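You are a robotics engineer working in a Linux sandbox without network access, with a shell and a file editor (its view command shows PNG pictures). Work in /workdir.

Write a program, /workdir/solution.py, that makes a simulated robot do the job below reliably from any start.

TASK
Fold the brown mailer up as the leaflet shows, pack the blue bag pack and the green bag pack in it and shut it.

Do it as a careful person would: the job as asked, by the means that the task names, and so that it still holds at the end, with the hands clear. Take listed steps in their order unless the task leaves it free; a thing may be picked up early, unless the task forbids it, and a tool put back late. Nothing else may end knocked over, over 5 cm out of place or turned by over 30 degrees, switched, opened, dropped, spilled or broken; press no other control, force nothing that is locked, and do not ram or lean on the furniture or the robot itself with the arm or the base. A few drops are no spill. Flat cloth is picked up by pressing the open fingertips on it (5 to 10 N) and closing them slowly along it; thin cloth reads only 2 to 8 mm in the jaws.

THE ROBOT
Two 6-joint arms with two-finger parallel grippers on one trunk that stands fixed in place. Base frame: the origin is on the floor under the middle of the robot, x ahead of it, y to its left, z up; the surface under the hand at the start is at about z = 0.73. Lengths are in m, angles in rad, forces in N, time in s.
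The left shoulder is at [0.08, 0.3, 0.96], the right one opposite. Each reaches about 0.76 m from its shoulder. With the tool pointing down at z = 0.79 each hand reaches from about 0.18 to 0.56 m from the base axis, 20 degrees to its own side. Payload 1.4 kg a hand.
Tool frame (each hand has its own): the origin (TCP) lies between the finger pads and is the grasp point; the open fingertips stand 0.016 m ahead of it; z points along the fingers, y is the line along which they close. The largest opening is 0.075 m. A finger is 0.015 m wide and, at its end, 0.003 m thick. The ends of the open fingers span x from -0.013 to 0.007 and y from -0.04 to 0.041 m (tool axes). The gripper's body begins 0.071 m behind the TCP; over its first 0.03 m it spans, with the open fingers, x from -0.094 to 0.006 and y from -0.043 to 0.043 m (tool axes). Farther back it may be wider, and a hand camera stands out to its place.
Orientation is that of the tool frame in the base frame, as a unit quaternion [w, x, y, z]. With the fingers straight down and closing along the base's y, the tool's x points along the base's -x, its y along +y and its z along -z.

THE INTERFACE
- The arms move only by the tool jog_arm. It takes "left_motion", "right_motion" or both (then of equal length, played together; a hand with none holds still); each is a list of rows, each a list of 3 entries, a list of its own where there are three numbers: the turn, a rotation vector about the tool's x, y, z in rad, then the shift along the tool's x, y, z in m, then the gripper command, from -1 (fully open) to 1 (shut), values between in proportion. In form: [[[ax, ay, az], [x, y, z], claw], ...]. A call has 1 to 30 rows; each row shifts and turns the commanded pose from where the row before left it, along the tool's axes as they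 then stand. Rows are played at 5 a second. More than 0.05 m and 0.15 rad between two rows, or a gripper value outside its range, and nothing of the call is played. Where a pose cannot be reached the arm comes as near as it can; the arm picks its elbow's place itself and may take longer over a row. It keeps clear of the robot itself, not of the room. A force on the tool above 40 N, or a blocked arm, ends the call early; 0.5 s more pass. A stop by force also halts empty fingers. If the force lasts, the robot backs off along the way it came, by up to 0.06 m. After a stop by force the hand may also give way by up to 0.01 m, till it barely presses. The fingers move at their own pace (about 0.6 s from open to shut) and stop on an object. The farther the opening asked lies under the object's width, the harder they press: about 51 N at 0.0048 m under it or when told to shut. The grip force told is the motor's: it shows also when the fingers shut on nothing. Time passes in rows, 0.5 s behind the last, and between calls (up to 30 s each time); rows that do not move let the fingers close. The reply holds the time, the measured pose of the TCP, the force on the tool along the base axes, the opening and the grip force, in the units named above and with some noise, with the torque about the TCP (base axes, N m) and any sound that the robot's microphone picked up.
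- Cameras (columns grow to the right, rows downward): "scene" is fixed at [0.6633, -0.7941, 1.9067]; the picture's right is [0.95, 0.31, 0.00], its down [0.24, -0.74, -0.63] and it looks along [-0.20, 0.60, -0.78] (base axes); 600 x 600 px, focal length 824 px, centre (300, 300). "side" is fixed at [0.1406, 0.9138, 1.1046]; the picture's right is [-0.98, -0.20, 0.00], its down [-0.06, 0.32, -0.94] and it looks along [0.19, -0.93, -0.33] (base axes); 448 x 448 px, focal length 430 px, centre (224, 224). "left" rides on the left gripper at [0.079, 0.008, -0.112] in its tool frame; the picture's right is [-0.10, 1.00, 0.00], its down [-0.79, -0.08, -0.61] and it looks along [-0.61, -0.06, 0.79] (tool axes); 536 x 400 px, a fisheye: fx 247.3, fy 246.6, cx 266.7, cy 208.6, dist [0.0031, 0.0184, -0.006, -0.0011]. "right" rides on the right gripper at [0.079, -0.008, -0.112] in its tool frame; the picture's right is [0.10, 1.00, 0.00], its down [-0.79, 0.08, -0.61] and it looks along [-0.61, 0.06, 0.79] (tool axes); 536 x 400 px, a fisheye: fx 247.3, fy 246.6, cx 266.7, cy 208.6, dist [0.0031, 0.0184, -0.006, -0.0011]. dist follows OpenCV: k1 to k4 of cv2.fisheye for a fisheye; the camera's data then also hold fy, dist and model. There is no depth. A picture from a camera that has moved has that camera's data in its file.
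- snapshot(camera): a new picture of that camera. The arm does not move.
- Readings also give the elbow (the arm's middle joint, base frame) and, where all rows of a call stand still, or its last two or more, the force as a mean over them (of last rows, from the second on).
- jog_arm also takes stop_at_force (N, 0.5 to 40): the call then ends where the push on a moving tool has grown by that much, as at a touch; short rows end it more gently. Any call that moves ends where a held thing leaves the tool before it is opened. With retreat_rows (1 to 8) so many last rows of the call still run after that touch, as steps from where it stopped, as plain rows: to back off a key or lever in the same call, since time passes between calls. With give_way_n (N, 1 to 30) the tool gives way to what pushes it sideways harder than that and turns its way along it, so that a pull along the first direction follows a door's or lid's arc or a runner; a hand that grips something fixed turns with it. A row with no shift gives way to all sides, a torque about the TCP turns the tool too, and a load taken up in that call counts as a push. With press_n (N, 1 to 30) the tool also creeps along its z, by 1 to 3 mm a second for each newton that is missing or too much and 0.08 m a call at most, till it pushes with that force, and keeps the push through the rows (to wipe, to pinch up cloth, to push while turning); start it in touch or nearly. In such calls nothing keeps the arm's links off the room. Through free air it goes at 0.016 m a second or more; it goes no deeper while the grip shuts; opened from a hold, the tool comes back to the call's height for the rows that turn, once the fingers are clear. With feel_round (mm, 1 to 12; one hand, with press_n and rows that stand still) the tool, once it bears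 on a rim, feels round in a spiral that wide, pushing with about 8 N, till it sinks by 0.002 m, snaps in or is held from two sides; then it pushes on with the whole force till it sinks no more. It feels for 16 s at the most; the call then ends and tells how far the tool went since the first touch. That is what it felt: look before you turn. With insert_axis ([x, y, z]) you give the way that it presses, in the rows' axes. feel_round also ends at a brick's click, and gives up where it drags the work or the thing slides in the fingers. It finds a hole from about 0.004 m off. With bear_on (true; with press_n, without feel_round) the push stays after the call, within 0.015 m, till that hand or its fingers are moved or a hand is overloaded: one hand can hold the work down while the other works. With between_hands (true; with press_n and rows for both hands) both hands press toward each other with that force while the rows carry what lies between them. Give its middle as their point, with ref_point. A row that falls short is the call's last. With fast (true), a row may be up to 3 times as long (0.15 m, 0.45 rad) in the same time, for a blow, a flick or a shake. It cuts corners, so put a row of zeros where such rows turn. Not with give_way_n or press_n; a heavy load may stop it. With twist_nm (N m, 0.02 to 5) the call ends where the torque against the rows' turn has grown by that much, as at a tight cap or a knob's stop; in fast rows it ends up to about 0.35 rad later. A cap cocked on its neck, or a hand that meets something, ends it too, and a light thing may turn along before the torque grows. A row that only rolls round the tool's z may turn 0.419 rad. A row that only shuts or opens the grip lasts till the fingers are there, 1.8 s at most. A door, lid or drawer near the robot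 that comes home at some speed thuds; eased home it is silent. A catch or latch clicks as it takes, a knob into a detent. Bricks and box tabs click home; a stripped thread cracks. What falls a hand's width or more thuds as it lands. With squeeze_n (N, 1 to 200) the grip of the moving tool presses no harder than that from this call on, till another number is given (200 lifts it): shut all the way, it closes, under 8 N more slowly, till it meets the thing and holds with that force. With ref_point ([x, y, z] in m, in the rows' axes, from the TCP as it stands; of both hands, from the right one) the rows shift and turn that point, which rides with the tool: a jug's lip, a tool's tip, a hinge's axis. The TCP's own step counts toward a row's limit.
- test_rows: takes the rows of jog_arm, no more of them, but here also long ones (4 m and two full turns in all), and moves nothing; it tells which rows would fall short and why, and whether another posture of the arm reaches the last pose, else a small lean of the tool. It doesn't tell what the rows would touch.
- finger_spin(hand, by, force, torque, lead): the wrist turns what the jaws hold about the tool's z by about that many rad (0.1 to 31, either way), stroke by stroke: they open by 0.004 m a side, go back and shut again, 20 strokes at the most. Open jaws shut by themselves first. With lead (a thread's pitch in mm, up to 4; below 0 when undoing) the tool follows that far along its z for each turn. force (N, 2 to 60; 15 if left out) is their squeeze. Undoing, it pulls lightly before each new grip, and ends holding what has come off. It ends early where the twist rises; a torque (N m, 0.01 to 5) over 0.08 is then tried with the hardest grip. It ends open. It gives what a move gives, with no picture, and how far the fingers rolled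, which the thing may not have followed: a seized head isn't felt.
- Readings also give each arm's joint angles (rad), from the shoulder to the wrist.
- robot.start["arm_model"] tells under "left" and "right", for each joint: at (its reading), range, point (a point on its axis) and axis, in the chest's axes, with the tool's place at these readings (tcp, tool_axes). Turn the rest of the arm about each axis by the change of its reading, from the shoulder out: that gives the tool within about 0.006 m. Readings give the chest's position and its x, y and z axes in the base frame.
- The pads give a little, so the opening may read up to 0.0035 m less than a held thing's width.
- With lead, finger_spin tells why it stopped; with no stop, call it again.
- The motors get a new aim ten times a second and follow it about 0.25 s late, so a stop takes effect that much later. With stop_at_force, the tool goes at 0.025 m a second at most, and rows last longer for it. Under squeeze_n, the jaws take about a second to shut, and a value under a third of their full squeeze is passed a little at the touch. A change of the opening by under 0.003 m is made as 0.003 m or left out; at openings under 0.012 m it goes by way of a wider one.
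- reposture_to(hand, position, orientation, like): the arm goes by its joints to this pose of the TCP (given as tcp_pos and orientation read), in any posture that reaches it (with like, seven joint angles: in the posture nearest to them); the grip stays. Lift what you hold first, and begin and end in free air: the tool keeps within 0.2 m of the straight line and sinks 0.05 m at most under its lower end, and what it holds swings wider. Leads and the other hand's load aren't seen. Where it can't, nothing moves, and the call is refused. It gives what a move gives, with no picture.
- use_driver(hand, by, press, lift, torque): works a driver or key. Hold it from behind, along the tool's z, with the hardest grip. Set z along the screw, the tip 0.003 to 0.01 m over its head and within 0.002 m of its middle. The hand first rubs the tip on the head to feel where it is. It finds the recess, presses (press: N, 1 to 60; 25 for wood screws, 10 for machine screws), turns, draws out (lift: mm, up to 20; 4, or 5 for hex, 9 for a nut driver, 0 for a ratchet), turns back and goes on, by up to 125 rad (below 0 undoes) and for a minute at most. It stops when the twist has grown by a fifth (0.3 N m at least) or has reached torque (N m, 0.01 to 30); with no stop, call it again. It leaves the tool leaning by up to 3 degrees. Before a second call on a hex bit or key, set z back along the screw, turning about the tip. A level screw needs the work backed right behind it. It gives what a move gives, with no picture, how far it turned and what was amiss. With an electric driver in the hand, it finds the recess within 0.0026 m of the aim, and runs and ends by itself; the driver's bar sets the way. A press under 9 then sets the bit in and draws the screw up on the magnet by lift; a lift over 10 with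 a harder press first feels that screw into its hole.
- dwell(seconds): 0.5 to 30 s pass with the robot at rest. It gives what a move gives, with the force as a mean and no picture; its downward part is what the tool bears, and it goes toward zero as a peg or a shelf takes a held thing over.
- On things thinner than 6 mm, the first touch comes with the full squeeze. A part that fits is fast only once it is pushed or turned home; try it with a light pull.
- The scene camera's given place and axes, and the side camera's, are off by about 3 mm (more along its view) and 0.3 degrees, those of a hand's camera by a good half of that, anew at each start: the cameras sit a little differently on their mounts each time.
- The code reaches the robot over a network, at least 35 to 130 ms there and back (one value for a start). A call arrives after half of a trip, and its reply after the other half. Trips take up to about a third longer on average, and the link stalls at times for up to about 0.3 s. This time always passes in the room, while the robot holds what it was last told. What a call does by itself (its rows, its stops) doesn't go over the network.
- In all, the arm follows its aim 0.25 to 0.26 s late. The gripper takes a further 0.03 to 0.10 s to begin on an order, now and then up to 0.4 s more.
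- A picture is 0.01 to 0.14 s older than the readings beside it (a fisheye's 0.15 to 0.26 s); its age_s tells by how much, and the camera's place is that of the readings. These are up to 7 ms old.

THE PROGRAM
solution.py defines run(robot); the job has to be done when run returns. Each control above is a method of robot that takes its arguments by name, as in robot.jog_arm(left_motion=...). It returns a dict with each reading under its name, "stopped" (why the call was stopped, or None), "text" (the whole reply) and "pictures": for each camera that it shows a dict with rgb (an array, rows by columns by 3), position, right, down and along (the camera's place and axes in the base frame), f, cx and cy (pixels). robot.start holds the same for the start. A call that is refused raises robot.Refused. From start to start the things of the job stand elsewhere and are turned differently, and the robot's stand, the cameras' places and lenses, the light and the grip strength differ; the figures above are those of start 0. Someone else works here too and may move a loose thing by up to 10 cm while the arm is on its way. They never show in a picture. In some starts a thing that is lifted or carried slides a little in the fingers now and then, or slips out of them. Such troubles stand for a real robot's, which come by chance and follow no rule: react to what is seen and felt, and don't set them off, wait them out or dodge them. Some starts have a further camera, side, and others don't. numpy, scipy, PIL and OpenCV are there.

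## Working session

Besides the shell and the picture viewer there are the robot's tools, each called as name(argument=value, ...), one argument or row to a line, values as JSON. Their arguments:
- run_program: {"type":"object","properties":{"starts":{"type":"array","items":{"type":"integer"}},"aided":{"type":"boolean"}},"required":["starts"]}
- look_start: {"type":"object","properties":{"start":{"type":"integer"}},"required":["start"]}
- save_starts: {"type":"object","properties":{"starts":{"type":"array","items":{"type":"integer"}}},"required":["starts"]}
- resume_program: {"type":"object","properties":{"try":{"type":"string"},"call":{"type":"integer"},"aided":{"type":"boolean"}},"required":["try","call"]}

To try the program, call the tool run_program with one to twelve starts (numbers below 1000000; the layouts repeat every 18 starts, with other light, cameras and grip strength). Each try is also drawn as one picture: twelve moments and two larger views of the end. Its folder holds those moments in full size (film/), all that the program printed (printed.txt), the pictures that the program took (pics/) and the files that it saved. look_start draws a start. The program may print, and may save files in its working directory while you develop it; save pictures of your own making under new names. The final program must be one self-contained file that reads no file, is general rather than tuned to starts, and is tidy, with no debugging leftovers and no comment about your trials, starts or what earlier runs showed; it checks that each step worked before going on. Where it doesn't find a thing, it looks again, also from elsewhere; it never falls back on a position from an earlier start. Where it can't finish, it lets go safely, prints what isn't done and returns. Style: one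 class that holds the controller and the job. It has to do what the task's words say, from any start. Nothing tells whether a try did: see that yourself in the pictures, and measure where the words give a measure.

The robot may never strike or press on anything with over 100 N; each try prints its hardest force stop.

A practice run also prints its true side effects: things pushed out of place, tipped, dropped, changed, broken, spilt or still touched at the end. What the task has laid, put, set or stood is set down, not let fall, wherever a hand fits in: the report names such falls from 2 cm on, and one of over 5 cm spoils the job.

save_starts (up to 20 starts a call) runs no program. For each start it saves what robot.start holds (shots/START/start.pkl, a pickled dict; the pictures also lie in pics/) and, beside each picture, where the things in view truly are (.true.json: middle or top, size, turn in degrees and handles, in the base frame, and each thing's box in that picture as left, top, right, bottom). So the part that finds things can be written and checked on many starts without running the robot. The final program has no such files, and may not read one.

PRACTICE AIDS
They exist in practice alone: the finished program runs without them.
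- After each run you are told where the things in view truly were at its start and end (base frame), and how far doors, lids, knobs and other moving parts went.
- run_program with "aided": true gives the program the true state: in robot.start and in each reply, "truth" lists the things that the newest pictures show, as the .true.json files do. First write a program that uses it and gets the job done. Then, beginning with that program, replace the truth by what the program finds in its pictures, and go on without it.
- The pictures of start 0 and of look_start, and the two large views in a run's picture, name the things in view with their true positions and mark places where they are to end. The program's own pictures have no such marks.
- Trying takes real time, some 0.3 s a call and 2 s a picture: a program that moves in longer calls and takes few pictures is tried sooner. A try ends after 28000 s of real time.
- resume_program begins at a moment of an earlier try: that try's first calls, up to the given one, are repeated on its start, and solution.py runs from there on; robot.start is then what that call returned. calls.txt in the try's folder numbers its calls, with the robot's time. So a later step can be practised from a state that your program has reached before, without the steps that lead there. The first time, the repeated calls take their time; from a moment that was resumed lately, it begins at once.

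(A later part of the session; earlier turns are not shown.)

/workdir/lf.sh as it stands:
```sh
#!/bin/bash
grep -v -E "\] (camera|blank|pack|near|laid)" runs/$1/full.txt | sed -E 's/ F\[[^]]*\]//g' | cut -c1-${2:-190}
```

```bash
cd /workdir && for s in 3 7; do echo == $s; ./lf.sh 056_start$s | sed -n '/MARK stand_back_wall/,$p' | head -60; done
```

```text
== 3
MARK stand_back_wall 159 t=427.8
[162] grip front wall r[-61.   45.5  34.9] w2.4 | [435  10   1] z0 t0 back=82 front=74 Lfe=-8 Rfe=-8
[167] look [439.8   3.    1.9] 0.78 236 err [ 4.8  2.  -0.1] t0 back=82(81)
[169] ear l[-31.1  68.8  18.9] w0.0 | [436   0   1] z0 t0 back=81 front=88 Lfe=138 Rfe=-8
[174] look [439.4   1.3   0.7] 0.82 251 err [ 3.4  1.3 -0.3] t0 back=82(81) Lfe=88(84)
MARK fold_ear1-1 174 t=485.6
[176] ear l[35.6 67.3 16.4] w0.0 | [436   0   1] z0 t0 back=74 front=88 Lbe=148 Lfe=84 Rfe=-8
[181] look [440.3   2.    1.1] 0.82 283 err [3.3 2.  0.1] t0 back=75(74) Lbe=88(91)
MARK fold_ear11 181 t=528.9
[187] look [436.1   3.3   1.4] 0.90 548 err [0.1 3.3 0.4] t0 back=75(74)
[190] grip front wall l[-52.1  47.5  35.8] w2.4 | [440   0   2] z0 t0 back=74 front=89 Lbe=91 Lfe=84 Rfe=-8
[195] look [435.9   1.4   0.9] 0.94 347 err [-1.1  2.4 -0.1] t0 back=74(74)
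[197] ear r[-31.3  70.7  15.9] w0.0 | [437  -1   1] z0 t0 back=74 front=89 Lbe=91 Lfe=84 Rfe=143
[202] look [435.6   1.1   0.8] 0.96 361 err [-0.4  2.1 -0.2] t0 back=74(74) Rfe=88(87)
MARK fold_ear-1-1 202 t=592.9
[204] ear r[36.1 65.2 17.8] w0.0 | [436  -1   0] z0 t0 back=76 front=89 Lbe=91 Lfe=83 Rbe=147 Rfe=87
[209] look [435.2   2.9   0.5] 0.90 367 err [-0.8  3.9 -0.5] t0 back=76(76) Rbe=88(90)
MARK fold_ear-11 209 t=636.3
[211] nudged r[66.8 76.9 41.5] w0.0 | [436  -1   1] z0 t0 back=92 front=89 Lbe=91 Lfe=83 lid=-2 Rbe=90 Rfe=87 Rw=-8
[215] look [436.3   1.6   1. ] 0.92 338 err [0.3 2.6 0. ] t0 back=81(82)
[218] under r[-12.4 189.   26. ] w0.0 | [433   5   1] z0 t0 back=82 front=91 Lbe=91 Lfe=83 Rbe=90 Rfe=87 Ri=7 Ro=15 Rt=8
[219] up r[-7.8 84.4 98.7] w30.8 | [433   5   1] z-0 t0 back=82? front=91 Lbe=91 Lfe=83 Rbe=90 Rfe=90 Ri=13 Ro=90 Rt=19
STOP 221 stopped in row 6 (right hand): the held thing left the tool; the commanded pose is now the measured one []
[221] WITHDRAW stopped in row 6 (right hand): the held thing left the tool; the commanded pose is now the measured one
[235] look [427.6  14.9  -0.7] 0.70 462 err [-0.4  4.9 -0.7] t0 back=83(83) Ro=119(50) Rt=8(44) Ri=-0(50)
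MARK roll_side-1 235 t=688.0
[238] grip front wall r[-38.1  34.9  57.1] w2.0 | [446  27   1] z0 t0 back=84 front=88 Lbe=90 Lfe=83 Rbe=90 Rfe=87 Ri=50 Ro=50 Rt=44
[243] look [449.1  32.8   2.9] 0.70 261 err [ 5.1  4.8 -0.1] t0 back=84(83) Ro=119(50) Rt=8(44) Ri=-0(50)
[245] nudged l[89.3 46.3 92.3] w0.0 | [444  28   3] z0 t0 back=88 front=87 Lbe=90 Lfe=83? Rbe=90 Rfe=87 Ri=50 Ro=50 Rt=44
[249] look [444.6  32.2   2.2] 0.81 263 err [ 0.6  5.2 -0.8] t0 back=84(84) Ro=119(50) Rt=8(44) Ri=-0(50)
[252] under l[ 26.7 159.5  53.5] w0.0 | [444  23   3] z2 t3 back=83? front=90 Lbe=90 Lfe=84 Li=8 Lo=31 Lt=8 Rbe=90 Rfe=87 Ri=50 Ro=50 Rt=44
[253] up l[ 19.1  60.5 145.8] w31.0 | [444  23   3] z0 t0 back=82 front=88 Lbe=90 Lfe=84 Li=8? Lo=31? Lt=8? Rbe=90 Rfe=87 Ri=50 Ro=50 Rt=44
[256] over l[18.8 75.1 56.2] w16.9 | [444  23   3] z-0 t0 back=82 front=88 Lbe=89 Lfe=84 Lo=25 Rbe=90? Rfe=87 Ri=50 Ro=50 Rt=44
[257] squeezed l[26.3 59.7 66.9] w0.0 | [444  23   3] z0 t0 back=83 front=88 Lbe=76 Lfe=84 Lo=25 Rbe=90? Rfe=87 Ri=50 Ro=50 Rt=44
[257] WITHDRAW the rolled side is not in the jaws
[271] look [448.2  33.5   5.1] 0.75 472 err [0.2 5.5 0.1] t0 back=81(81) Lbe=88(76) Lo=25(25) Lt=-0(0) Li=-0(0) Ro=119(50) Rt=8(44) Ri=-0(50)
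[274] grip front wall r[-41.   38.   58.2] w2.0 | [462  43   7] z-0 t0 back=84 front=89 Lbe=81 Lfe=83 Lo=25? Rbe=90 Rfe=87 Ri=50 Ro=50 Rt=44
[279] look [460.2  31.1   2.7] 0.60 241 err [ 0.2  8.1 -0.3] t0 back=83(83) Ro=119(50) Rt=8(44) Ri=-0(50)
[281] nudged l[90.7 48.1 93.7] w0.0 | [461  23   3] z0 t0 back=88 front=82 Lbe=81 Lfe=83? Lo=20 Rbe=90 Rfe=87 Ri=50 Ro=50 Rt=44
[285] look [461.4  31.9   4.1] 0.69 249 err [0.4 8.9 1.1] t0 back=84(84) Ro=119(50) Rt=8(44) Ri=-0(50)
[288] under l[ 24.9 155.7  56. ] w0.0 | [457  18   4] z0 t0 back=84? front=83 Lbe=81 Lfe=83 Lo=38 Rbe=90 Rfe=87 Ri=50 Ro=50 Rt=44
[289] up l[ 18.2  58.6 147.9] w31.0 | [457  18   4] z0 t0 back=82 front=83 Lbe=83 Lfe=84 Lo=38? Rbe=90 Rfe=87 Ri=50 Ro=50 Rt=44
[292] over l[19.1 75.6 57.3] w17.2 | [457  18   4] z-0 t0 back=82 front=83 Lbe=82 Lfe=84 Lo=26 Rbe=90? Rfe=87 Ri=50 Ro=50 Rt=44
[293] squeezed l[26.4 58.7 68.7] w0.0 | [457  18   4] z0 t0 back=82 front=83 Lbe=79 Lfe=84 Lo=26 Rbe=90? Rfe=87 Ri=50 Ro=50 Rt=44
[293] WITHDRAW the rolled side is not in the jaws
[307] look [457.9  30.6   5.6] 0.76 451 err [-0.1  6.6  0.6] t0 back=80(80) Lo=26(26) Lt=-0(0) Li=-0(1) Ro=119(50) Rt=8(44) Ri=-0(50)
[310] grip front wall r[-57.1  47.5  33.9] w2.4 | [456  29   7] z0 t0 back=78 front=89 Lbe=79 Lfe=83 Lo=26 Rbe=90 Rfe=87 Ri=50 Ro=48 Rt=44
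[315] look [428.3   3.4   1.1] 0.74 263 err [0.3 7.4 0.1] t0 back=77(77) Ro=119(48) Rt=8(44) Ri=-0(50)
[317] nudged l[90.9 48.9 95. ] w0.0 | [428  -4   1] z0 t0 back=88 front=90 Lbe=79 Lfe=83? Lo=26 Rbe=90 Rfe=87 Ri=50 Ro=48 Rt=44
[321] look [428.3   2.6   1.2] 0.71 266 err [0.3 6.6 0.2] t0 back=84(84) Ro=119(48) Rt=8(44) Ri=-0(50)
[324] under l[ 27.  157.9  59. ] w0.0 | [426  -7   2] z-0 t0 back=84? front=91 Lbe=79 Lfe=86 Lo=40 Lt=2 Rbe=90 Rfe=87 Ri=50 Ro=48 Rt=44
[325] up l[ 18.8  61.5 148. ] w31.0 | [426  -7   2] z0 t0 back=81 front=91 Lbe=83 Lfe=84 Lo=40? Lt=2? Rbe=90 Rfe=87 Ri=50 Ro=48 Rt=44
[328] over l[22.8 77.4 59.6] w16.9 | [426  -7   2] z0 t0 back=81? front=91 Lbe=83 Lfe=84 Lo=26 Rbe=90 Rfe=87 Ri=50 Ro=48 Rt=44
[329] squeezed l[28.4 60.7 70.4] w0.0 | [426  -7   2] z0 t0 back=81 front=91 Lbe=79 Lfe=84 Lo=26 Rbe=90? Rfe=87 Ri=50 Ro=48 Rt=44
[329] WITHDRAW the rolled side is not in the jaws
[343] look [428.9  -1.8   3.8] 0.72 486 err [ 0.9  4.2 -0.2] t0 back=80(79) Lo=27(26) Lt=-0(0) Li=0(1) Ro=119(48) Rt=8(44) Ri=-0(50)
[346] grip front wall r[-59.6  49.6  31.2] w2.2 | [424  -1   6] z0 t0 back=78 front=89 Lbe=79 Lfe=83 Lo=26 Rbe=90 Rfe=87 Ri=50 Ro=45 Rt=44
[351] look [429.2   5.3   2.9] 0.76 269 err [3.2 5.3 0.9] t0 back=79(78) Ro=119(45) Rt=8(44) Ri=-0(50)
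[352] nudged l[91.5 47.9 94.9] w0.0 | [426   0   2] z0 t0 back=88 front=90 Lbe=79 Lfe=83? Lo=26 Rbe=90 Rfe=87 Ri=50 Ro=45 Rt=44
[356] look [426.1   6.4   1.6] 0.68 253 err [ 0.1  6.4 -0.4] t0 back=84(84) Ro=119(45) Rt=8(44) Ri=-0(50)
== 7
MARK stand_back_wall 148 t=404.6
[151] grip front wall r[-59.7  45.4  36.3] w2.6 | [449   0   6] z0 t0 back=82 front=74 Lfe=-9 Rfe=-9
[156] look [433.2   3.6   1.3] 0.95 316 err [-3.8  0.6  0.3] t0 back=81(81)
[158] ear l[-33.3  69.8  19.6] w0.0 | [437   3   1] z0 t0 back=81 front=89 Lfe=144 Rfe=-9
[163] look [432.8   3.2   1.3] 0.93 333 err [-4.2  0.2  0.3] t0 back=81(81) Lfe=88(88)
MARK fold_ear1-1 163 t=460.5
[165] ear l[34.4 66.3 16. ] w0.0 | [437   4   1] z0 t0 back=77 front=89 Lbe=146 Lfe=88 Rfe=-9
[170] look [433.6   3.6   1.1] 0.96 342 err [-3.4 -0.4  0.1] t0 back=77(77) Lbe=88(89)
MARK fold_ear11 170 t=503.3
[176] look [434.1   3.5   1.4] 0.89 616 err [-2.9 -0.5  0.4] t0 back=77(77)
[179] grip front wall l[-50.4  47.6  32.8] w2.2 | [442   5   4] z0 t0 back=77 front=89 Lbe=89 Lfe=88 Rfe=-9
[184] look [437.5   3.7   2.3] 0.89 322 err [-2.5  1.7  0.3] t0 back=76(76)
[186] ear r[-31.1  69.5  18.6] w0.0 | [440   2   2] z0 t0 back=76 front=89 Lbe=89 Lfe=88 Rfe=144
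[191] look [437.2   2.8   2.1] 0.91 340 err [-2.8  1.8  0.1] t0 back=76(76) Rfe=88(88)
MARK fold_ear-1-1 191 t=565.8
[193] ear r[38.3 64.5 19. ] w0.0 | [440   1   2] z0 t0 back=75 front=89 Lbe=89 Lfe=88 Rbe=148 Rfe=88
[198] look [437.    3.4   2.1] 0.89 360 err [-3.   2.4  0.1] t0 back=75(75) Rbe=88(90)
MARK fold_ear-11 198 t=608.7
[200] nudged r[64.2 75.6 40.3] w0.0 | [440   1   2] z0 t1 back=91 front=90 Lbe=89 Lfe=88 Rbe=90 Rfe=88 Rw=-4
[204] look [439.5   4.    2.2] 0.71 322 err [-0.5  2.   0.2] t0 back=84(84)
[207] under r[-11.9 189.7  25.4] w0.0 | [439   8   3] z0 t0 back=84 front=91 Lbe=89 Lfe=88 Rbe=90 Rfe=88 Ri=7 Ro=14 Rt=8
[208] up r[-6.2 83.  99.7] w30.7 | [439   8   3] z-0 t0 back=84? front=91 Lbe=89 Lfe=88 Rbe=90 Rfe=90 Ri=13 Ro=90 Rt=18
[211] over r[-1.8 79.1 36.2] w18.1 | [439   8   3] z-0 t0 back=84 front=91 Lbe=89 Lfe=88 Rbe=89 Rfe=89 Ri=71 Ro=89 Rt=92
[212] squeezed r[-0.5 80.7 24.1] w8.5 | [439   9   3] z0 t0 back=84 front=91 Lbe=89 Lfe=88 Rbe=90 Rfe=90 Ri=113 Ro=90 Rt=67
STOP 213 stopped in row 12 (right hand): the arm was blocked; the commanded pose is now the measured one []
SOUND 213 click, click
[213] WITHDRAW stopped in row 12 (right hand): the arm was blocked; the commanded pose is now the measured one
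[227] look [440.6   0.5   4.4] 0.84 541 err [-2.4  1.5  0.4] t0 back=88(88) Ro=121(90) Rt=25(80) Ri=1(99)
MARK roll_side-1 227 t=667.3
[230] grip front wall r[-62.8  53.4  31.2] w2.2 | [435   2   6] z0 t0 back=88 front=90 Lbe=89 Lfe=88 Rbe=90 Rfe=90 Ri=99 Ro=90 Rt=80
[235] look [423.3   5.8   1.9] 0.86 262 err [-2.7  1.8 -0.1] t0 back=88(88) Ro=121(90) Rt=25(80) Ri=1(99)
[238] under l[ 29.6 156.9  53.1] w0.0 | [426  -4   1] z-0 t0 back=88? front=91 Lbe=89 Lfe=88 Li=7 Lo=32 Lt=8 Rbe=90 Rfe=90 Ri=99 Ro=90 Rt=80
[239] up l[ 18.9  59.7 146.6] w31.1 | [426  -4   1] z-0 t0 back=88 front=91 Lbe=89 Lfe=88 Li=7? Lo=32? Lt=8? Rbe=90 Rfe=90 Ri=99 Ro=90 Rt=80
[242] over l[20.7 76.9 55.1] w17.0 | [426  -4   1] z-0 t0 back=88? front=91 Lbe=89 Lfe=88 Lo=26 Rbe=90 Rfe=90 Ri=99 Ro=90 Rt=80
[243] squeezed l[28.3 61.2 67.6] w0.0 | [426  -4   1] z-0 t0 back=88 front=91 Lbe=89 Lfe=88 Lo=26 Rbe=90 Rfe=90 Ri=99 Ro=90 Rt=80
[243] WITHDRAW the rolled side is not in the jaws
[257] look [425.2  -2.7   2.8] 0.80 513 err [-3.8  1.3 -0.2] t0 back=87(88) Lo=25(26) Lt=1(0) Li=2(1) Ro=121(90) Rt=25(80) Ri=1(99)
[260] grip front wall r[-61.   51.8  32.5] w2.2 | [421   0   5] z0 t0 back=88 front=90 Lbe=89 Lfe=88 Lo=26 Rbe=90 Rfe=90 Ri=99 Ro=90 Rt=80
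[265] look [424.9   6.2   2.3] 0.88 257 err [-3.1  1.2  0.3] t0 back=88(88) Ro=121(90) Rt=25(80) Ri=1(99)
[268] under l[ 28.9 154.6  56.2] w0.0 | [425  -3   2] z-0 t0 back=88? front=91 Lbe=89 Lfe=88 Lo=41 Lt=2 Rbe=90 Rfe=90 Ri=99 Ro=90 Rt=80
[269] up l[ 18.7  59.6 147.2] w31.1 | [425  -3   2] z-0 t0 back=88 front=91 Lbe=89 Lfe=88? Lo=41? Lt=2? Rbe=90 Rfe=90 Ri=99 Ro=90 Rt=80
[272] over l[20.  77.3 55.1] w17.0 | [425  -3   2] z-0 t0 back=88? front=91 Lbe=89 Lfe=88 Lo=28 Rbe=90 Rfe=90 Ri=99 Ro=90 Rt=80
[273] squeezed l[27.9 60.8 68.4] w0.0 | [425  -3   2] z-0 t0 back=88 front=91 Lbe=89 Lfe=88 Lo=28 Rbe=90 Rfe=90 Ri=99 Ro=90 Rt=80
[273] WITHDRAW the rolled side is not in the jaws
[287] look [424.9  -0.5   3.7] 0.85 510 err [-3.1  2.5  0.7] t0 back=87(88) Lo=27(27) Lt=-0(0) Li=1(1) Ro=121(90) Rt=25(80) Ri=1(99)
[290] grip front wall r[-61.4  53.   30.5] w2.2 | [421   2   6] z0 t1 back=88 front=90 Lbe=88 Lfe=88 Lo=27 Rbe=90 Rfe=90 Ri=99 Ro=90 Rt=80
[295] look [423.    3.2   1.9] 0.85 252 err [-2.   1.2 -0.1] t0 back=89(88) Ro=121(90) Rt=25(80) Ri=1(99)
[298] under l[ 28.7 154.6  56.2] w0.0 | [424  -3   2] z-0 t0 back=88? front=91 Lbe=88 Lfe=88 Lo=42 Lt=2 Rbe=90 Rfe=90 Ri=99 Ro=90 Rt=80
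[299] up l[ 18.6  59.9 146.8] w31.1 | [424  -3   2] z-0 t0 back=88 front=91 Lbe=88 Lfe=88 Lo=42? Lt=2? Rbe=90 Rfe=90 Ri=99 Ro=90 Rt=80
[302] over l[21.4 78.1 56.3] w17.0 | [424  -3   2] z-0 t0 back=88? front=91 Lbe=88 Lfe=88 Lo=29 Rbe=90 Rfe=90 Ri=99 Ro=90 Rt=80
[303] squeezed l[29.3 60.6 69.1] w0.0 | [424  -3   2] z-0 t0 back=88 front=91 Lbe=88 Lfe=88 Lo=29 Rbe=90 Rfe=90 Ri=99 Ro=90 Rt=80
[303] WITHDRAW the rolled side is not in the jaws
[317] look [423.4  -1.8   3.6] 0.83 503 err [-2.6  1.2 -0.4] t0 back=87(88) Lo=28(29) Lt=-0(0) Li=2(1) Ro=121(90) Rt=25(80) Ri=1(99)
[320] grip front wall r[-62.1  52.1  32.1] w2.2 | [418   1   6] z0 t0 back=88 front=90 Lbe=88 Lfe=88 Lo=29 Rbe=90 Rfe=90 Ri=99 Ro=90 Rt=80
[325] look [425.6   5.5   1.8] 0.80 253 err [-2.4  1.5 -0.2] t0 back=88(88) Ro=121(90) Rt=25(80) Ri=1(99)
[328] under l[ 29.7 154.8  56.7] w0.0 | [425  -1   2] z-0 t0 back=88? front=91 Lbe=88 Lfe=88 Lo=42 Rbe=90 Rfe=90 Ri=99 Ro=90 Rt=80
[329] up l[ 19.7  60.4 147.7] w31.1 | [425  -1   2] z-0 t0 back=88 front=91 Lbe=88 Lfe=88? Lo=42? Rbe=90 Rfe=90 Ri=99 Ro=90 Rt=80
[332] over l[21.5 77.7 56.4] w17.0 | [425  -1   2] z-0 t0 back=88? front=91 Lbe=88 Lfe=88 Lo=30 Rbe=90 Rfe=90 Ri=99 Ro=90 Rt=80
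[333] squeezed l[29.8 62.  69.5] w0.0 | [425  -1   2] z-0 t0 back=88 front=91 Lbe=83 Lfe=88 Lo=30 Rbe=90 Rfe=90 Ri=99 Ro=90 Rt=80
[333] WITHDRAW the rolled side is not in the jaws
```

```bash
cd /workdir && for s in 0 2 3 5 7 9 12 16; do echo == $s; grep -E "pinch|wedge|MARK start_front" runs/056_start$s/full.txt | cut -c1-150; done; echo == 16;  ./lf.sh 056_start16 | sed -n '/MARK stand_back_wall/,$p' | cut -c1-150 | head -120
```

```text
== 0
[116] pinch l[-84.4  50.4   6.2] F[-4.9 -3.5 13.4] w62.8 | [410 -49  67] z-0 t0 front=8
[118] wedge r[-84.5 -64.5  18.6] F[-1.2  1.7  3.3] w26.5 | [411 -48  67] z0 t0 
[140] pinch l[-87.2  49.7   6.2] F[-6.  -3.  12.7] w55.1 | [409 -50  67] z0 t0 front=8
[140] WITHDRAW the edge of the front wall is not pinched
[161] pinch l[-84.1  50.8   6.1] F[-6.1 -2.9 12. ] w54.4 | [409 -51  67] z0 t0 
[161] WITHDRAW the edge of the front wall is not pinched
[182] pinch l[-82.9  50.2   5.7] F[-5.  -3.6 13. ] w53.5 | [410 -50  67] z0 t0 
[182] WITHDRAW the edge of the front wall is not pinched
[203] pinch l[-93.   52.7   6.7] F[-7.3 -2.6 11.7] w54.4 | [410 -51  67] z0 t0 
[203] WITHDRAW the edge of the front wall is not pinched
== 2
[101] pinch r[-85.4  47.4   5.8] F[-4.4 -2.8 14.1] w59.6 | [443  42 -62] z-0 t0 front=9
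[103] wedge l[-89.5 -62.9  12.6] F[-3.6  3.3  2.8] w26.6 | [443  42 -63] z-0 t0 front=11
MARK start_front_wall 115 t=251.1
== 3
[111] pinch r[-85.7  47.9   6.9] F[-5.3 -3.9 13.7] w59.6 | [460  33 -60] z-0 t0 front=10
[113] wedge l[-87.7 -68.4  12.6] F[-2.5  2.   2.7] w26.4 | [461  29 -61] z0 t0 front=9
MARK start_front_wall 125 t=265.0
== 5
[113] pinch r[-82.4  50.5   5.6] F[-5.4 -3.6 14. ] w61.9 | [431  48 -64] z-0 t0 front=10
[115] wedge l[-83.7 -64.4  18.1] F[-1.7  2.7  3.4] w26.3 | [432  47 -64] z0 t0 
[137] pinch r[-86.9  50.    5.9] F[-4.6 -3.5 14.5] w52.3 | [431  49 -64] z0 t0 
[137] WITHDRAW the edge of the front wall is not pinched
[158] pinch r[-84.5  51.1   5.6] F[-5.8 -3.  14.6] w59.7 | [430  50 -64] z-0 t0 front=10
[160] wedge l[-88.7 -68.5  11.7] F[-3.6  2.4  2.5] w26.1 | [431  45 -67] z0 t0 front=9
MARK start_front_wall 172 t=355.7
== 7
[100] pinch l[-84.3  49.1   6.5] F[-6.6 -3.2 12.6] w62.5 | [444 -36  62] z-0 t0 front=9
[102] wedge r[-87.8 -68.8  12.8] F[-3.5  1.5  2.3] w26.6 | [444 -28  66] z-0 t0 front=6
MARK start_front_wall 114 t=242.8
== 9
[100] pinch l[-85.6  50.7   5.9] F[-5.7 -3.6 12.2] w57.7 | [443 -43  66] z-0 t0 front=9
[102] wedge r[-86.8 -67.2  14.2] F[-2.8  2.8  4.4] w26.0 | [443 -35  68] z-0 t0 front=11
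MARK start_front_wall 114 t=253.9
== 12
[100] pinch l[-85.1  48.9   8. ] F[-5.6 -2.1 12. ] w60.4 | [414 -40  63] z-0 t0 front=10
[102] wedge r[-87.3 -65.6  12.9] F[-2.7  0.8  2. ] w26.3 | [415 -34  66] z-0 t0 front=9
MARK start_front_wall 114 t=251.1
== 16
[101] pinch l[-83.9  51.2   7.7] F[-6.4 -5.3 13.9] w62.9 | [465 -47  65] z-0 t0 front=10
[103] wedge r[-89.  -64.9  15.5] F[-2.9  2.4  2.1] w26.0 | [465 -41  67] z0 t0 front=8
MARK start_front_wall 115 t=255.8
== 16
MARK stand_back_wall 149 t=419.6
[152] grip front wall r[-68.7  48.1  28.1] w0.0 | [447  18   3] z-0 t0 back=83 front=86 Lfe=-8 Rfe=-8
[152] WITHDRAW the front wall is not in the jaws
[166] look [449.2  15.6   2.7] 0.79 592 err [ 2.2 -2.4 -0.3] t0 front=75(86) back=84(83) Lfe=3(-8)
[169] grip front wall r[-36.8  33.2  60.9] w0.0 | [460  47   1] z-0 t0 back=82 front=101 Lfe=-8 Rfe=-8
[169] WITHDRAW the front wall is not in the jaws
[183] look [463.7  45.4   1.2] 0.82 596 err [ 1.7 -1.6  0.2] t0 back=82(82) Lfe=1(-8)
[186] grip front wall r[-64.9  46.4  35.7] w2.7 | [461  53   3] z-0 t0 back=81 front=75 Lfe=-8 Rfe=-8
[191] look [426.9   5.7   1. ] 0.87 306 err [ 0.9 -1.3  0. ] t0 back=78(78)
[193] ear l[-35.1  71.4  18.2] w0.0 | [427   7   1] z0 t0 back=78 front=89 Lfe=149 Rfe=-8
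[198] look [429.1   4.    0.9] 0.82 351 err [ 2.1 -3.  -0.1] t0 back=79(78) Lfe=88(91)
MARK fold_ear1-1 198 t=533.0
[200] ear l[29.6 69.8 13.5] w0.0 | [427   7   1] z0 t0 back=78 front=89 Lbe=140 Lfe=91 Rfe=-8
[205] look [429.5   3.9   1. ] 0.95 365 err [ 2.5 -2.1  0. ] t0 back=78(78) Lbe=88(87)
MARK fold_ear11 205 t=576.4
[211] look [429.    4.2   1. ] 0.87 645 err [ 2.  -2.8  0. ] t0 back=78(78)
[214] grip front wall l[-51.9  50.   33.6] w2.5 | [433   5   1] z0 t0 back=77 front=88 Lbe=87 Lfe=91 Rfe=-8
[219] look [436.   -0.6   0.5] 0.92 364 err [ 2.  -1.6 -0.5] t0 back=78(77)
[221] ear r[-32.9  72.5  17.2] w0.0 | [434   1   1] z0 t0 back=77 front=89 Lbe=87 Lfe=91 Rfe=140
[226] look [435.9  -0.7   0.5] 0.95 387 err [ 1.9 -0.7 -0.5] t0 back=78(77) Rfe=88(85)
MARK fold_ear-1-1 226 t=640.7
[228] ear r[34.5 66.4 18.9] w0.0 | [434   0   1] z0 t0 back=76 front=89 Lbe=87 Lfe=91 Rbe=140 Rfe=85
[233] look [435.7  -0.9   0.6] 0.96 425 err [ 1.7 -0.9 -0.4] t0 back=76(76) Rbe=90(85)
MARK fold_ear-11 233 t=684.5
[235] nudged r[62.5 72.3 42.9] w0.0 | [434   1   1] z2 t2 back=92 front=92 Lbe=87 Lfe=91 Rbe=85 Rfe=85 Rw=-3
[239] look [436.8  -1.7   0.9] 0.93 399 err [ 2.8 -1.7 -0.1] t0 back=84(84)
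[242] under r[-12.  188.5  25.9] w0.0 | [433   2   0] z0 t0 back=84 front=90 Lbe=86 Lfe=91 Rbe=85 Rfe=85 Ri=7 Ro=15 Rt=8
[243] up r[-9.7 82.4 96.5] w30.7 | [433   2   0] z-0 t0 back=84? front=90 Lbe=86 Lfe=91 Rbe=90 Rfe=90 Ri=13 Ro=90 Rt=21
[246] over r[-6.9 81.3 34.8] w18.1 | [433   2   0] z-0 t0 back=84 front=90 Lbe=86 Lfe=91 Rbe=89 Rfe=89 Ri=70 Ro=89 Rt=92
[247] squeezed r[-6.5 83.7 20.2] w8.5 | [434   3   1] z0 t0 back=84 front=90 Lbe=86 Lfe=91 Rbe=90 Rfe=90 Ri=112 Ro=90 Rt=68
SOUND 248 click, click
[249] stroked r[-11.5  83.8   6.1] w9.7 | [434   3   1] z-0 t0 back=88 front=90 Lbe=86 Lfe=91 Rbe=90 Rfe=90 Ri=99 Ro=90 Rt=81
[254] look [434.6   0.1   0.2] 0.92 327 err [ 2.6 -0.9  0.2] t0 back=88(88) Ro=91(90) Rt=80(81) Ri=99(98)
MARK roll_side-1 254 t=730.1
[260] look [433.7  -0.3   0.1] 0.86 556 err [ 2.7 -1.3  0.1] t0 back=88(88)
[263] grip front wall r[-58.2  44.8  37.9] w2.7 | [428   7   2] z0 t1 back=88 front=90 Lbe=86 Lfe=90 Rbe=90? Rfe=90? Ri=98 Ro=90 Rt=81
[268] look [429.7   3.8   2. ] 0.82 308 err [ 1.7 -3.2 -0. ] t1 back=89(88)
[271] under l[-10.  193.9  23.4] w0.0 | [427   4   2] z0 t0 back=88 front=90 Lbe=86 Lfe=90 Li=7 Lo=14 Lt=8 Rbe=90? Rfe=90? Ri=98 Ro=90 Rt=81
[272] up l[-6.9 92.1 96.9] w30.7 | [427   4   2] z-0 t0 back=88 front=90 Lbe=90 Lfe=90 Li=13 Lo=90 Lt=19 Rbe=90? Rfe=90? Ri=98 Ro=90 Rt=81
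[275] over l[-6.8 85.9 31.2] w18.9 | [427   4   2] z-0 t0 back=88 front=90 Lbe=90 Lfe=90 Li=68 Lo=90 Lt=93 Rbe=90? Rfe=90? Ri=98 Ro=90 Rt=81
[276] squeezed l[-4.5 90.3 20.6] w8.5 | [427   3   1] z-0 t0 back=88 front=90 Lbe=90 Lfe=90 Li=109 Lo=90 Lt=71 Rbe=90? Rfe=90? Ri=98 Ro=90 Rt=81
SOUND 277 click, click
[278] stroked l[-9.8 90.5  6.5] w9.4 | [427   3   1] z-0 t0 back=89 front=90 Lbe=90 Lfe=90 Li=100 Lo=90 Lt=81 Rbe=90? Rfe=90? Ri=98 Ro=90 Rt=81
[283] look [428.1   2.3   2. ] 0.83 248 err [ 2.1 -1.7  0. ] t0 back=89(89) Lo=97(90) Lt=80(81) Li=99(99)
MARK roll_side1 283 t=783.5
[289] look [426.5   2.3   2. ] 0.70 476 err [ 2.5 -1.7  0. ] t0 lid=1(-0)
[292] grip front wall l[-52.3  50.9  34.6] w2.5 | [429   1   3] z0 t0 back=89 front=90 Lbe=90 Lfe=90 Li=99 Lo=90 Lt=81 Rbe=90? Rfe=90? Ri=98 Ro=90 Rt=
[299] look [442.7  38.2  50. ] 0.54 463 err [-1.3  0.2  0. ] t0 lid=0(-0)
[304] astride l[333.  281.    5.7] w74.6 | [444  38  50] z-0 t0 back=90 front=90 Lbe=90 Lfe=90 Li=99 Lo=90 Lt=81 Rbe=90? Rfe=90? Ri=98? Ro=90? Rt=81
[305] gripped l[333.2 281.1   5.2] w54.2 | [444  38  50] z-0 t0 back=90 front=90 Lbe=90 Lfe=90 Li=99 Lo=90 Lt=81 Rbe=90? Rfe=90? Ri=98? Ro=90? Rt=81
[307] above l[-2.7  0.4 77.6] w54.2 | [444  38  50] z-0 t0 back=90 front=90 Lbe=90 Lfe=90 Li=99 Lo=90 Lt=81 Rbe=90? Rfe=90? Ri=98 Ro=90? Rt=81
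[311] inside blue [420.7  58.2 138. ] 0.78 err [-14.3  13.2  -2. ]
[314] inside blue [462.7  20.7 138. ] 0.80 err [ 3.7 -1.3 -1. ]
[317] inside blue [450.7  28.2 138. ] 0.85 err [ 0.7 -0.8 -1. ]
[320] inside blue [449.2  31.2 138. ] 0.87 err [ 2.2 -0.8 -1. ]
[321] WITHDRAW the blue pack is not seen in the middle of the mailer
[335] look [467.6  17.5  47.4] 0.66 427 err [ 0.6 -1.5  0.4] t0 lid=0(-0)
[338] grip front wall l[-49.8  49.7  33.9] w2.5 | [470  20  47] z0 t1 back=90 front=90 Lbe=90 Lfe=90 Li=98 Lo=90 Lt=81 Rbe=90? Rfe=90? Ri=98 Ro=90 Rt=
[345] look [438.7  39.8  49.9] 0.52 461 err [-1.3 -0.2 -0.1] t0 lid=0(-0)
[348] inside blue [412.2  59.8 139.9] 0.83 err [-5.8  4.8 -0.1]
[351] inside blue [412.2  59.8 139.9] 0.83 err [-5.8  4.8 -0.1]
[355] inside blue [439.2  34.3 139.9] 0.77 err [ 4.2 -2.7 -0.1]
[360] look [440.1  38.5  49.8] 0.53 462 err [-0.9 -0.5 -0.2] t0 lid=0(-0)
MARK blue 360 t=946.7
[363] grip front wall l[-52.1  49.2  33.8] w2.5 | [442  39  50] z0 t1 back=90 front=90 Lbe=90 Lfe=90 Li=98 Lo=90 Lt=81 Rbe=90? Rfe=90? Ri=98 Ro=90 Rt=
[370] look [442.8  -1.3   0.7] 0.86 458 err [ 1.8 -1.3 -0.3] t0 lid=1(-0)
[373] grip front wall r[-59.   46.9  35.1] w2.5 | [436   3   3] z0 t0 back=90 front=90 Lbe=90 Lfe=90 Li=98 Lo=90 Lt=81 Rbe=90? Rfe=90? Ri=98 Ro=90 Rt=
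[380] look [439.2 -32.9 -47.8] 0.72 465 err [ 1.2 -1.9  0.2] t0 lid=1(-1)
[385] astride r[322.2 294.2   4.8] w75.0 | [438 -31 -48] z-0 t0 back=90 front=90 Lbe=90? Lfe=90 Li=98? Lo=90 Lt=81 Rbe=90 Rfe=90? Ri=98 Ro=90 Rt=81
[386] gripped r[324.2 294.2   5.1] w54.3 | [438 -31 -48] z-0 t0 back=90 front=90 Lbe=90? Lfe=90 Li=98? Lo=90 Lt=81 Rbe=90 Rfe=90? Ri=98 Ro=90 Rt=81
[388] above r[-14.   -0.9  78.2] w54.3 | [438 -31 -48] z-0 t0 back=90 front=90 Lbe=90? Lfe=90 Li=98 Lo=90 Lt=81 Rbe=90 Rfe=90? Ri=98 Ro=90 Rt=81
[392] inside green [426.2 -33.9  44.2] 0.78 err [0.2 0.1 0.2]
[395] inside green [438.2 -24.9  44.2] 0.76 err [-0.8 -0.9  0.2]
[400] look [439.1 -33.1 -47.7] 0.64 467 err [ 1.1 -2.1  0.3] t0 lid=1(-1)
MARK green 400 t=1033.6
[403] grip front wall r[-56.1  49.8  33.6] w2.5 | [438 -27 -46] z0 t1 back=90 front=90 Lbe=90 Lfe=90 Li=98 Lo=90 Lt=81 Rbe=90? Rfe=90? Ri=98 Ro=90 Rt=
[408] look [428.5  -0.5   0.9] 0.80 244 err [ 2.5 -2.5 -0.1] t0 lid=1(-0)
[411] flat l[ 51.7  54.9 113.9] w5.7 | [427   1   0] z-0 t0 back=90? front=90 Lbe=90 Lfe=90? Li=98 Lw=172 Lo=90 Lt=81 Rbe=90 Rfe=90? Ri=98 Ro=90 Rt=81
[416] look [429.9  -2.1   0.3] 0.87 247 err [ 2.9 -2.1  0.3] t0 lid=2(-0) Lw=103(104)
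MARK fold_wing1 416 t=1092.6
[422] look [429.6  -1.3   0.4] 0.83 475 err [ 2.6 -2.3  0.4] t0 lid=1(-1)
[425] grip front wall l[-53.7  50.6  34.6] w2.5 | [430   0   1] z0 t0 back=90 front=90 Lbe=90 Lfe=90 Li=98 Lw=103 Lo=90 Lt=81 Rbe=90? Rfe=90? Ri=98 Ro
[430] look [432.5  -1.2   0.4] 0.73 255 err [ 2.5 -1.2  0.4] t0 lid=2(-1)
[433] flat r[ 50.7  54.6 111.6] w5.0 | [431   1   1] z0 t0 back=90? front=90 Lbe=90 Lfe=90 Li=98 Lw=103? Lo=90 Lt=81 Rbe=90? Rfe=90? Ri=98 Rw=172 Ro=9
[438] look [433.8   0.9   1. ] 0.92 225 err [ 2.8 -2.1  0. ] t0 lid=1(-1) Rw=105(104)
MARK fold_wing-1 438 t=1159.5
[446] look [440.8 -50.5 100.2] 0.67 397 err [ 0.8 -1.5  0.2] t0 lid=1(-1)
[448] grip tuck flap r[ 54.4  32.  195.7] w2.0 | [442 -49 102] z-0 t0 back=90 front=90 Lbe=90 Lfe=90 Li=98 Lw=103 Lo=90 Lt=81 Rbe=90? Rfe=90? Ri=98? R
[450] tuck bent r[ 40.7  33.7 164.9] w2.0 | [440 -50  99] z10 t10 back=90 front=90 Lbe=90 Lfe=90 Li=98 Lw=103 Lo=90 Lt=81 lid=6 Rbe=90? Rfe=90? Ri=98?
[456] look [447.9 -43.  100.1] 0.76 431 err [-0.1 -2.   0.1] t0 lid=2(-0) tuck=42(53)
MARK crease_tuck 456 t=1217.7
[460] lowered r[-26.3   5.4 139.3] w50.0 l[57.3  0.8 40.3] w0.0 | [448 -41 100] z-0 t0 back=91 front=90? Lbe=90 Lfe=90? Li=98 Lw=103 Lo=90 Lt=81 lid=3
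[465] pushed r[  0.1   0.9 119.5] w50.4 l[57.5 -0.5 38.5] w0.0 | [457 -39 103] z-0 t0 back=91 front=90 Lbe=90 Lfe=90? Li=98 Lw=103 Lo=90 Lt=81 lid=32 
[469] down r[-12.   -9.1  81.6] w49.8 l[57.7 -0.9 38.7] w0.0 | [461 -37 104] z-0 t0 back=91 front=90 Lbe=90 Lfe=90 Li=98 Lw=103 Lo=90 Lt=81 lid=62 Rbe
[474] look [456.4 -43.4 103.4] 0.85 430 err [ 1.4 -2.4 -0.6] t0 lid=34(33) tuck=67(68)
[478] lowered r[-25.2   8.2 125.5] w49.6 l[58.9 -0.8 38.6] w0.0 | [455 -41 104] z-0 t0 back=91 front=90 Lbe=90 Lfe=90? Li=98 Lw=103 Lo=90? Lt=81 lid=4
[483] pushed r[  4.9   3.7 123.9] w49.8 l[59.1 -1.  35.4] w0.0 | [464 -43 105] z6 t7 back=90 front=90 Lbe=90 Lfe=90? Li=98 Lw=103 Lo=90 Lt=81 lid=46 R
[487] down r[-11.6   4.5  72.9] w50.3 l[59.1 -0.8 35. ] w0.0 | [461 -40 102] z-0 t0 back=90 front=90 Lbe=90 Lfe=90 Li=98 Lw=103 Lo=90 Lt=81 lid=72 Rbe
STOP 488 stopped in row 4 (right hand): the held thing left the tool; the commanded pose is now the measured one []
[488] WITHDRAW stopped in row 4 (right hand): the held thing left the tool; the commanded pose is now the measured one
[502] look [465.7 -39.  101.2] 0.78 357 err [ 1.7 -1.  -0.8] t0 lid=68(69) tuck=82(102)
MARK tuck_lid 502 t=1296.8
[505] pressed r[-27.6  10.5  59.7] w0.0 | [461 -41 102] z-0 t0 back=91 front=89 Lbe=90 Lfe=90 Li=98 Lw=103 Lo=90 Lt=81 lid=91 Rbe=90? Rfe=90? Ri=98? R
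[510] look [461.9 -40.7 101.2] 0.78 374 err [ 0.9  0.3 -0.8] t0 lid=92(91) tuck=89(88)
MARK press_lid 510 t=1331.9
```

```bash
cd /workdir && for s in 2 5; do echo == $s; ./lf.sh 056_start$s | sed -n '/MARK fold_ear-11/,$p' | head -32; done
```

```text
== 2
MARK fold_ear-11 199 t=626.0
[201] nudged r[68.3 77.5 39.1] w0.0 | [439   0   2] z0 t0 back=90 front=90 Lbe=88 Lfe=87 lid=-2 Rbe=89 Rfe=86 Rw=-8
[205] look [436.2  -0.7   0.9] 0.89 305 err [-2.8 -0.7 -1.1] t0 back=81(82)
[208] under r[-13. 190.  25.] w0.0 | [440   3   2] z0 t0 back=82 front=90 Lbe=88 Lfe=87 Rbe=89 Rfe=86 Ri=8 Ro=16 Rt=9
[209] up r[-7.4 85.6 95. ] w30.7 | [440   3   2] z-0 t0 back=82? front=91 Lbe=88 Lfe=87 Rbe=90 Rfe=90 Ri=13 Ro=90 Rt=24
STOP 211 stopped in row 6 (right hand): the held thing left the tool; the commanded pose is now the measured one []
[211] WITHDRAW stopped in row 6 (right hand): the held thing left the tool; the commanded pose is now the measured one
[225] look [449.6  12.9   5.3] 0.82 500 err [-1.4 -2.1  0.3] t0 back=81(81) Ro=121(51) Rt=9(41) Ri=1(57)
MARK roll_side-1 225 t=678.9
[228] grip front wall r[-48.2  43.8  57.5] w1.9 | [457  19   7] z0 t0 back=91 front=92 Lbe=88 Lfe=86 Rbe=137 Rfe=89 Ri=72 Ro=75 Rt=44
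[233] look [456.9  16.8   4.8] 0.89 306 err [-2.1 -1.2 -0.2] t0 back=84(84) Ro=121(51) Rt=9(41) Ri=1(57)
[235] nudged l[84.6 46.6 98.2] w0.0 | [459  18   4] z0 t0 back=91 front=83 Lbe=88 Lfe=86? Rbe=89 Rfe=86 Ri=57 Ro=51 Rt=41
[239] look [457.2  17.2   4.6] 0.91 301 err [-1.8 -0.8  0.6] t0 back=85(84) Ro=121(51) Rt=9(41) Ri=1(57)
[242] under l[ 19.9 156.7  62.4] w0.0 | [458  18   5] z0 t0 back=84? front=84 Lbe=88 Lfe=86 Rbe=89 Rfe=86 Ri=57 Ro=50 Rt=41
[243] up l[ 10.4  60.4 148.7] w31.1 | [458  18   5] z0 t0 back=84 front=85 Lbe=88 Lfe=86 Rbe=89 Rfe=86 Ri=57 Ro=50 Rt=41
[246] over l[14.9 76.4 61.3] w17.4 | [458  18   5] z0 t0 back=84 front=85 Lbe=88 Lfe=86 Rbe=89? Rfe=86 Ri=57 Ro=50 Rt=41
[247] squeezed l[23.2 60.8 73.1] w0.0 | [458  18   5] z0 t0 back=84 front=85 Lbe=88 Lfe=86 Rbe=89 Rfe=86 Ri=57 Ro=50 Rt=41
[247] WITHDRAW the rolled side is not in the jaws
[261] look [452.6  17.4   6.7] 0.85 464 err [-1.4 -0.6 -0.3] t0 back=82(82) Lo=0(0) Lt=1(1) Li=1(1) Ro=121(50) Rt=9(41) Ri=1(57)
[264] grip front wall r[-42.   43.7  57.3] w1.9 | [469  27  10] z-0 t0 back=84 front=89 Lbe=88 Lfe=86 Rbe=89 Rfe=86 Ri=57 Ro=51 Rt=41
[269] look [466.1  20.7   4.5] 0.90 290 err [-1.9 -0.3  0.5] t0 back=85(84) Ro=121(51) Rt=9(41) Ri=1(57)
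[271] nudged l[84.  46.5 97.7] w0.0 | [468  21   4] z0 t0 back=91 front=80 Lbe=88 Lfe=86? Rbe=89 Rfe=86 Ri=57 Ro=51 Rt=41
[275] look [467.   21.3   4.8] 0.90 307 err [-1.   0.3  0.8] t0 back=85(84) Ro=121(51) Rt=9(41) Ri=1(57)
[278] under l[ 18.7 160.2  58.9] w0.0 | [466  17   4] z2 t3 back=84? front=86 Lbe=88 Lfe=86 Li=7 Lo=32 Lt=8 Rbe=89 Rfe=86 Ri=57 Ro=50 Rt=41
[279] up l[ 13.1  61.2 150.3] w31.1 | [466  17   4] z0 t0 back=82 front=82 Lbe=88 Lfe=87 Li=7? Lo=32? Lt=8? Rbe=89 Rfe=86 Ri=57 Ro=50 Rt=41
[282] over l[12.9 74.9 59.9] w16.6 | [466  17   4] z0 t0 back=82 front=82 Lbe=88 Lfe=87 Lo=28 Rbe=89? Rfe=86 Ri=57 Ro=50 Rt=41
[283] squeezed l[22.5 61.6 72.6] w0.0 | [466  17   4] z0 t0 back=82 front=82 Lbe=88 Lfe=87 Lo=28 Rbe=89? Rfe=86 Ri=57 Ro=50 Rt=41
[283] WITHDRAW the rolled side is not in the jaws
[297] look [469.9  20.3   5.9] 0.78 460 err [-2.1  0.3  0.9] t0 back=81(81) Lo=27(28) Lt=6(0) Li=-2(1) Ro=121(50) Rt=9(41) Ri=1(57)
[300] grip front wall r[-45.1  43.2  56.9] w1.9 | [486  27   8] z0 t0 back=84 front=88 Lbe=88 Lfe=87 Lo=28? Rbe=89 Rfe=87 Ri=57 Ro=51 Rt=41
[305] look [465.6  16.    5.1] 0.87 278 err [-1.4  1.   1.1] t0 back=83(82) Ro=121(51) Rt=9(41) Ri=1(57)
[307] nudged l[85.1 46.2 97.3] w0.0 | [467  15   4] z0 t0 back=90 front=82 Lbe=88 Lfe=87? Lo=28 Rbe=89 Rfe=87 Ri=57 Ro=51 Rt=41
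== 5
MARK fold_ear-11 256 t=723.5
[258] nudged r[65.4 78.4 38. ] w0.0 | [426  -1   1] z2 t2 back=91 front=92 Lbe=90 Lfe=88 lid=-2 Rbe=88 Rfe=88 Rw=-8
[262] look [430.3  -1.9   0.8] 0.98 348 err [ 3.3 -0.9 -0.2] t0 back=82(82)
[265] under r[-13.6 190.   21.7] w0.0 | [427   7   1] z0 t0 back=82 front=92 Lbe=90 Lfe=88 Rbe=88 Rfe=88 Ri=6 Ro=14 Rt=7
[266] up r[-9.3 85.7 97.4] w30.7 | [427   7   1] z-0 t0 back=82 front=92 Lbe=90 Lfe=88 Rbe=90 Rfe=90 Ri=13 Ro=90 Rt=18
[269] over r[-10.7  81.6  22.8] w16.8 | [427   7   1] z-0 t0 back=82 front=91 Lbe=90 Lfe=88 Rbe=89 Rfe=89 Ri=97 Ro=89 Rt=74
[270] squeezed r[-8.9 84.4 17.7] w8.3 | [427   6   1] z0 t0 back=82 front=92 Lbe=90 Lfe=88 Rbe=90 Rfe=90 Ri=116 Ro=90 Rt=64
[272] stroked r[-12.1  88.5   7.4] w9.7 | [427   6   1] z-0 t0 back=82 front=91 Lbe=90 Lfe=88 Rbe=90 Rfe=90 Ri=116 Ro=90 Rt=64
[276] nudged l[ 67.8 -76.3  34.7] w0.0 | [424   6   1] z2 t2 back=88 front=87 Lbe=90 Lfe=88 Lw=-3 Rbe=90 Rfe=90 Ri=113 Ro=90 Rt=67
[278] squeezed r[-18.4  95.7  13.9] w8.3 | [416  -4   1] z4 t1 back=86 front=87 Lbe=90 Lfe=88 Rbe=90 Rfe=90 Ri=118 Ro=90 Rt=62
[280] stroked r[-20.7  97.4   3.4] w9.0 | [415  -5   0] z-0 t0 back=86 front=87 Lbe=90 Lfe=88 Rbe=90 Rfe=90 Ri=117 Ro=90 Rt=62
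[282] squeezed r[-17.4  95.3  12.4] w8.3 | [416  -4   0] z4 t1 back=87 front=87 Lbe=90 Lfe=88 Rbe=90 Rfe=90 Ri=120 Ro=90 Rt=60
[284] stroked r[-21.4  97.6   3.7] w9.1 | [414  -6   0] z-0 t0 back=87 front=87 Lbe=90 Lfe=88 Rbe=90 Rfe=90 Ri=118 Ro=90 Rt=61
[286] squeezed r[-16.7  94.8  14.5] w8.3 | [415  -3   1] z4 t1 back=84 front=87 Lbe=90 Lfe=88 Rbe=90 Rfe=90 Ri=119 Ro=90 Rt=60
[288] stroked r[-22.7  97.7   3.5] w9.0 | [411  -6   0] z-0 t0 back=84 front=87 Lbe=90 Lfe=88 Rbe=90 Rfe=90 Ri=118 Ro=90 Rt=62
[294] look [426.3   5.3   2.2] 0.03 484 err [160.3 -46.7 -15.8] t49 back=86(84) Ro=0(88) Rt=56(53) Ri=99(104)
[298] look [421.3   1.   -1.6] 0.05 497 err [ 64.3 -59.  -19.6] t49 back=87(84) Ro=1(88) Rt=80(53) Ri=99(104)
[302] look [451.8  16.   -2.1] 0.03 547 err [-116.2  -36.   -21.1] t48 back=78(84) Ro=0(88) Rt=80(53) Ri=99(104)
[302] WITHDRAW the mailer is not seen
```

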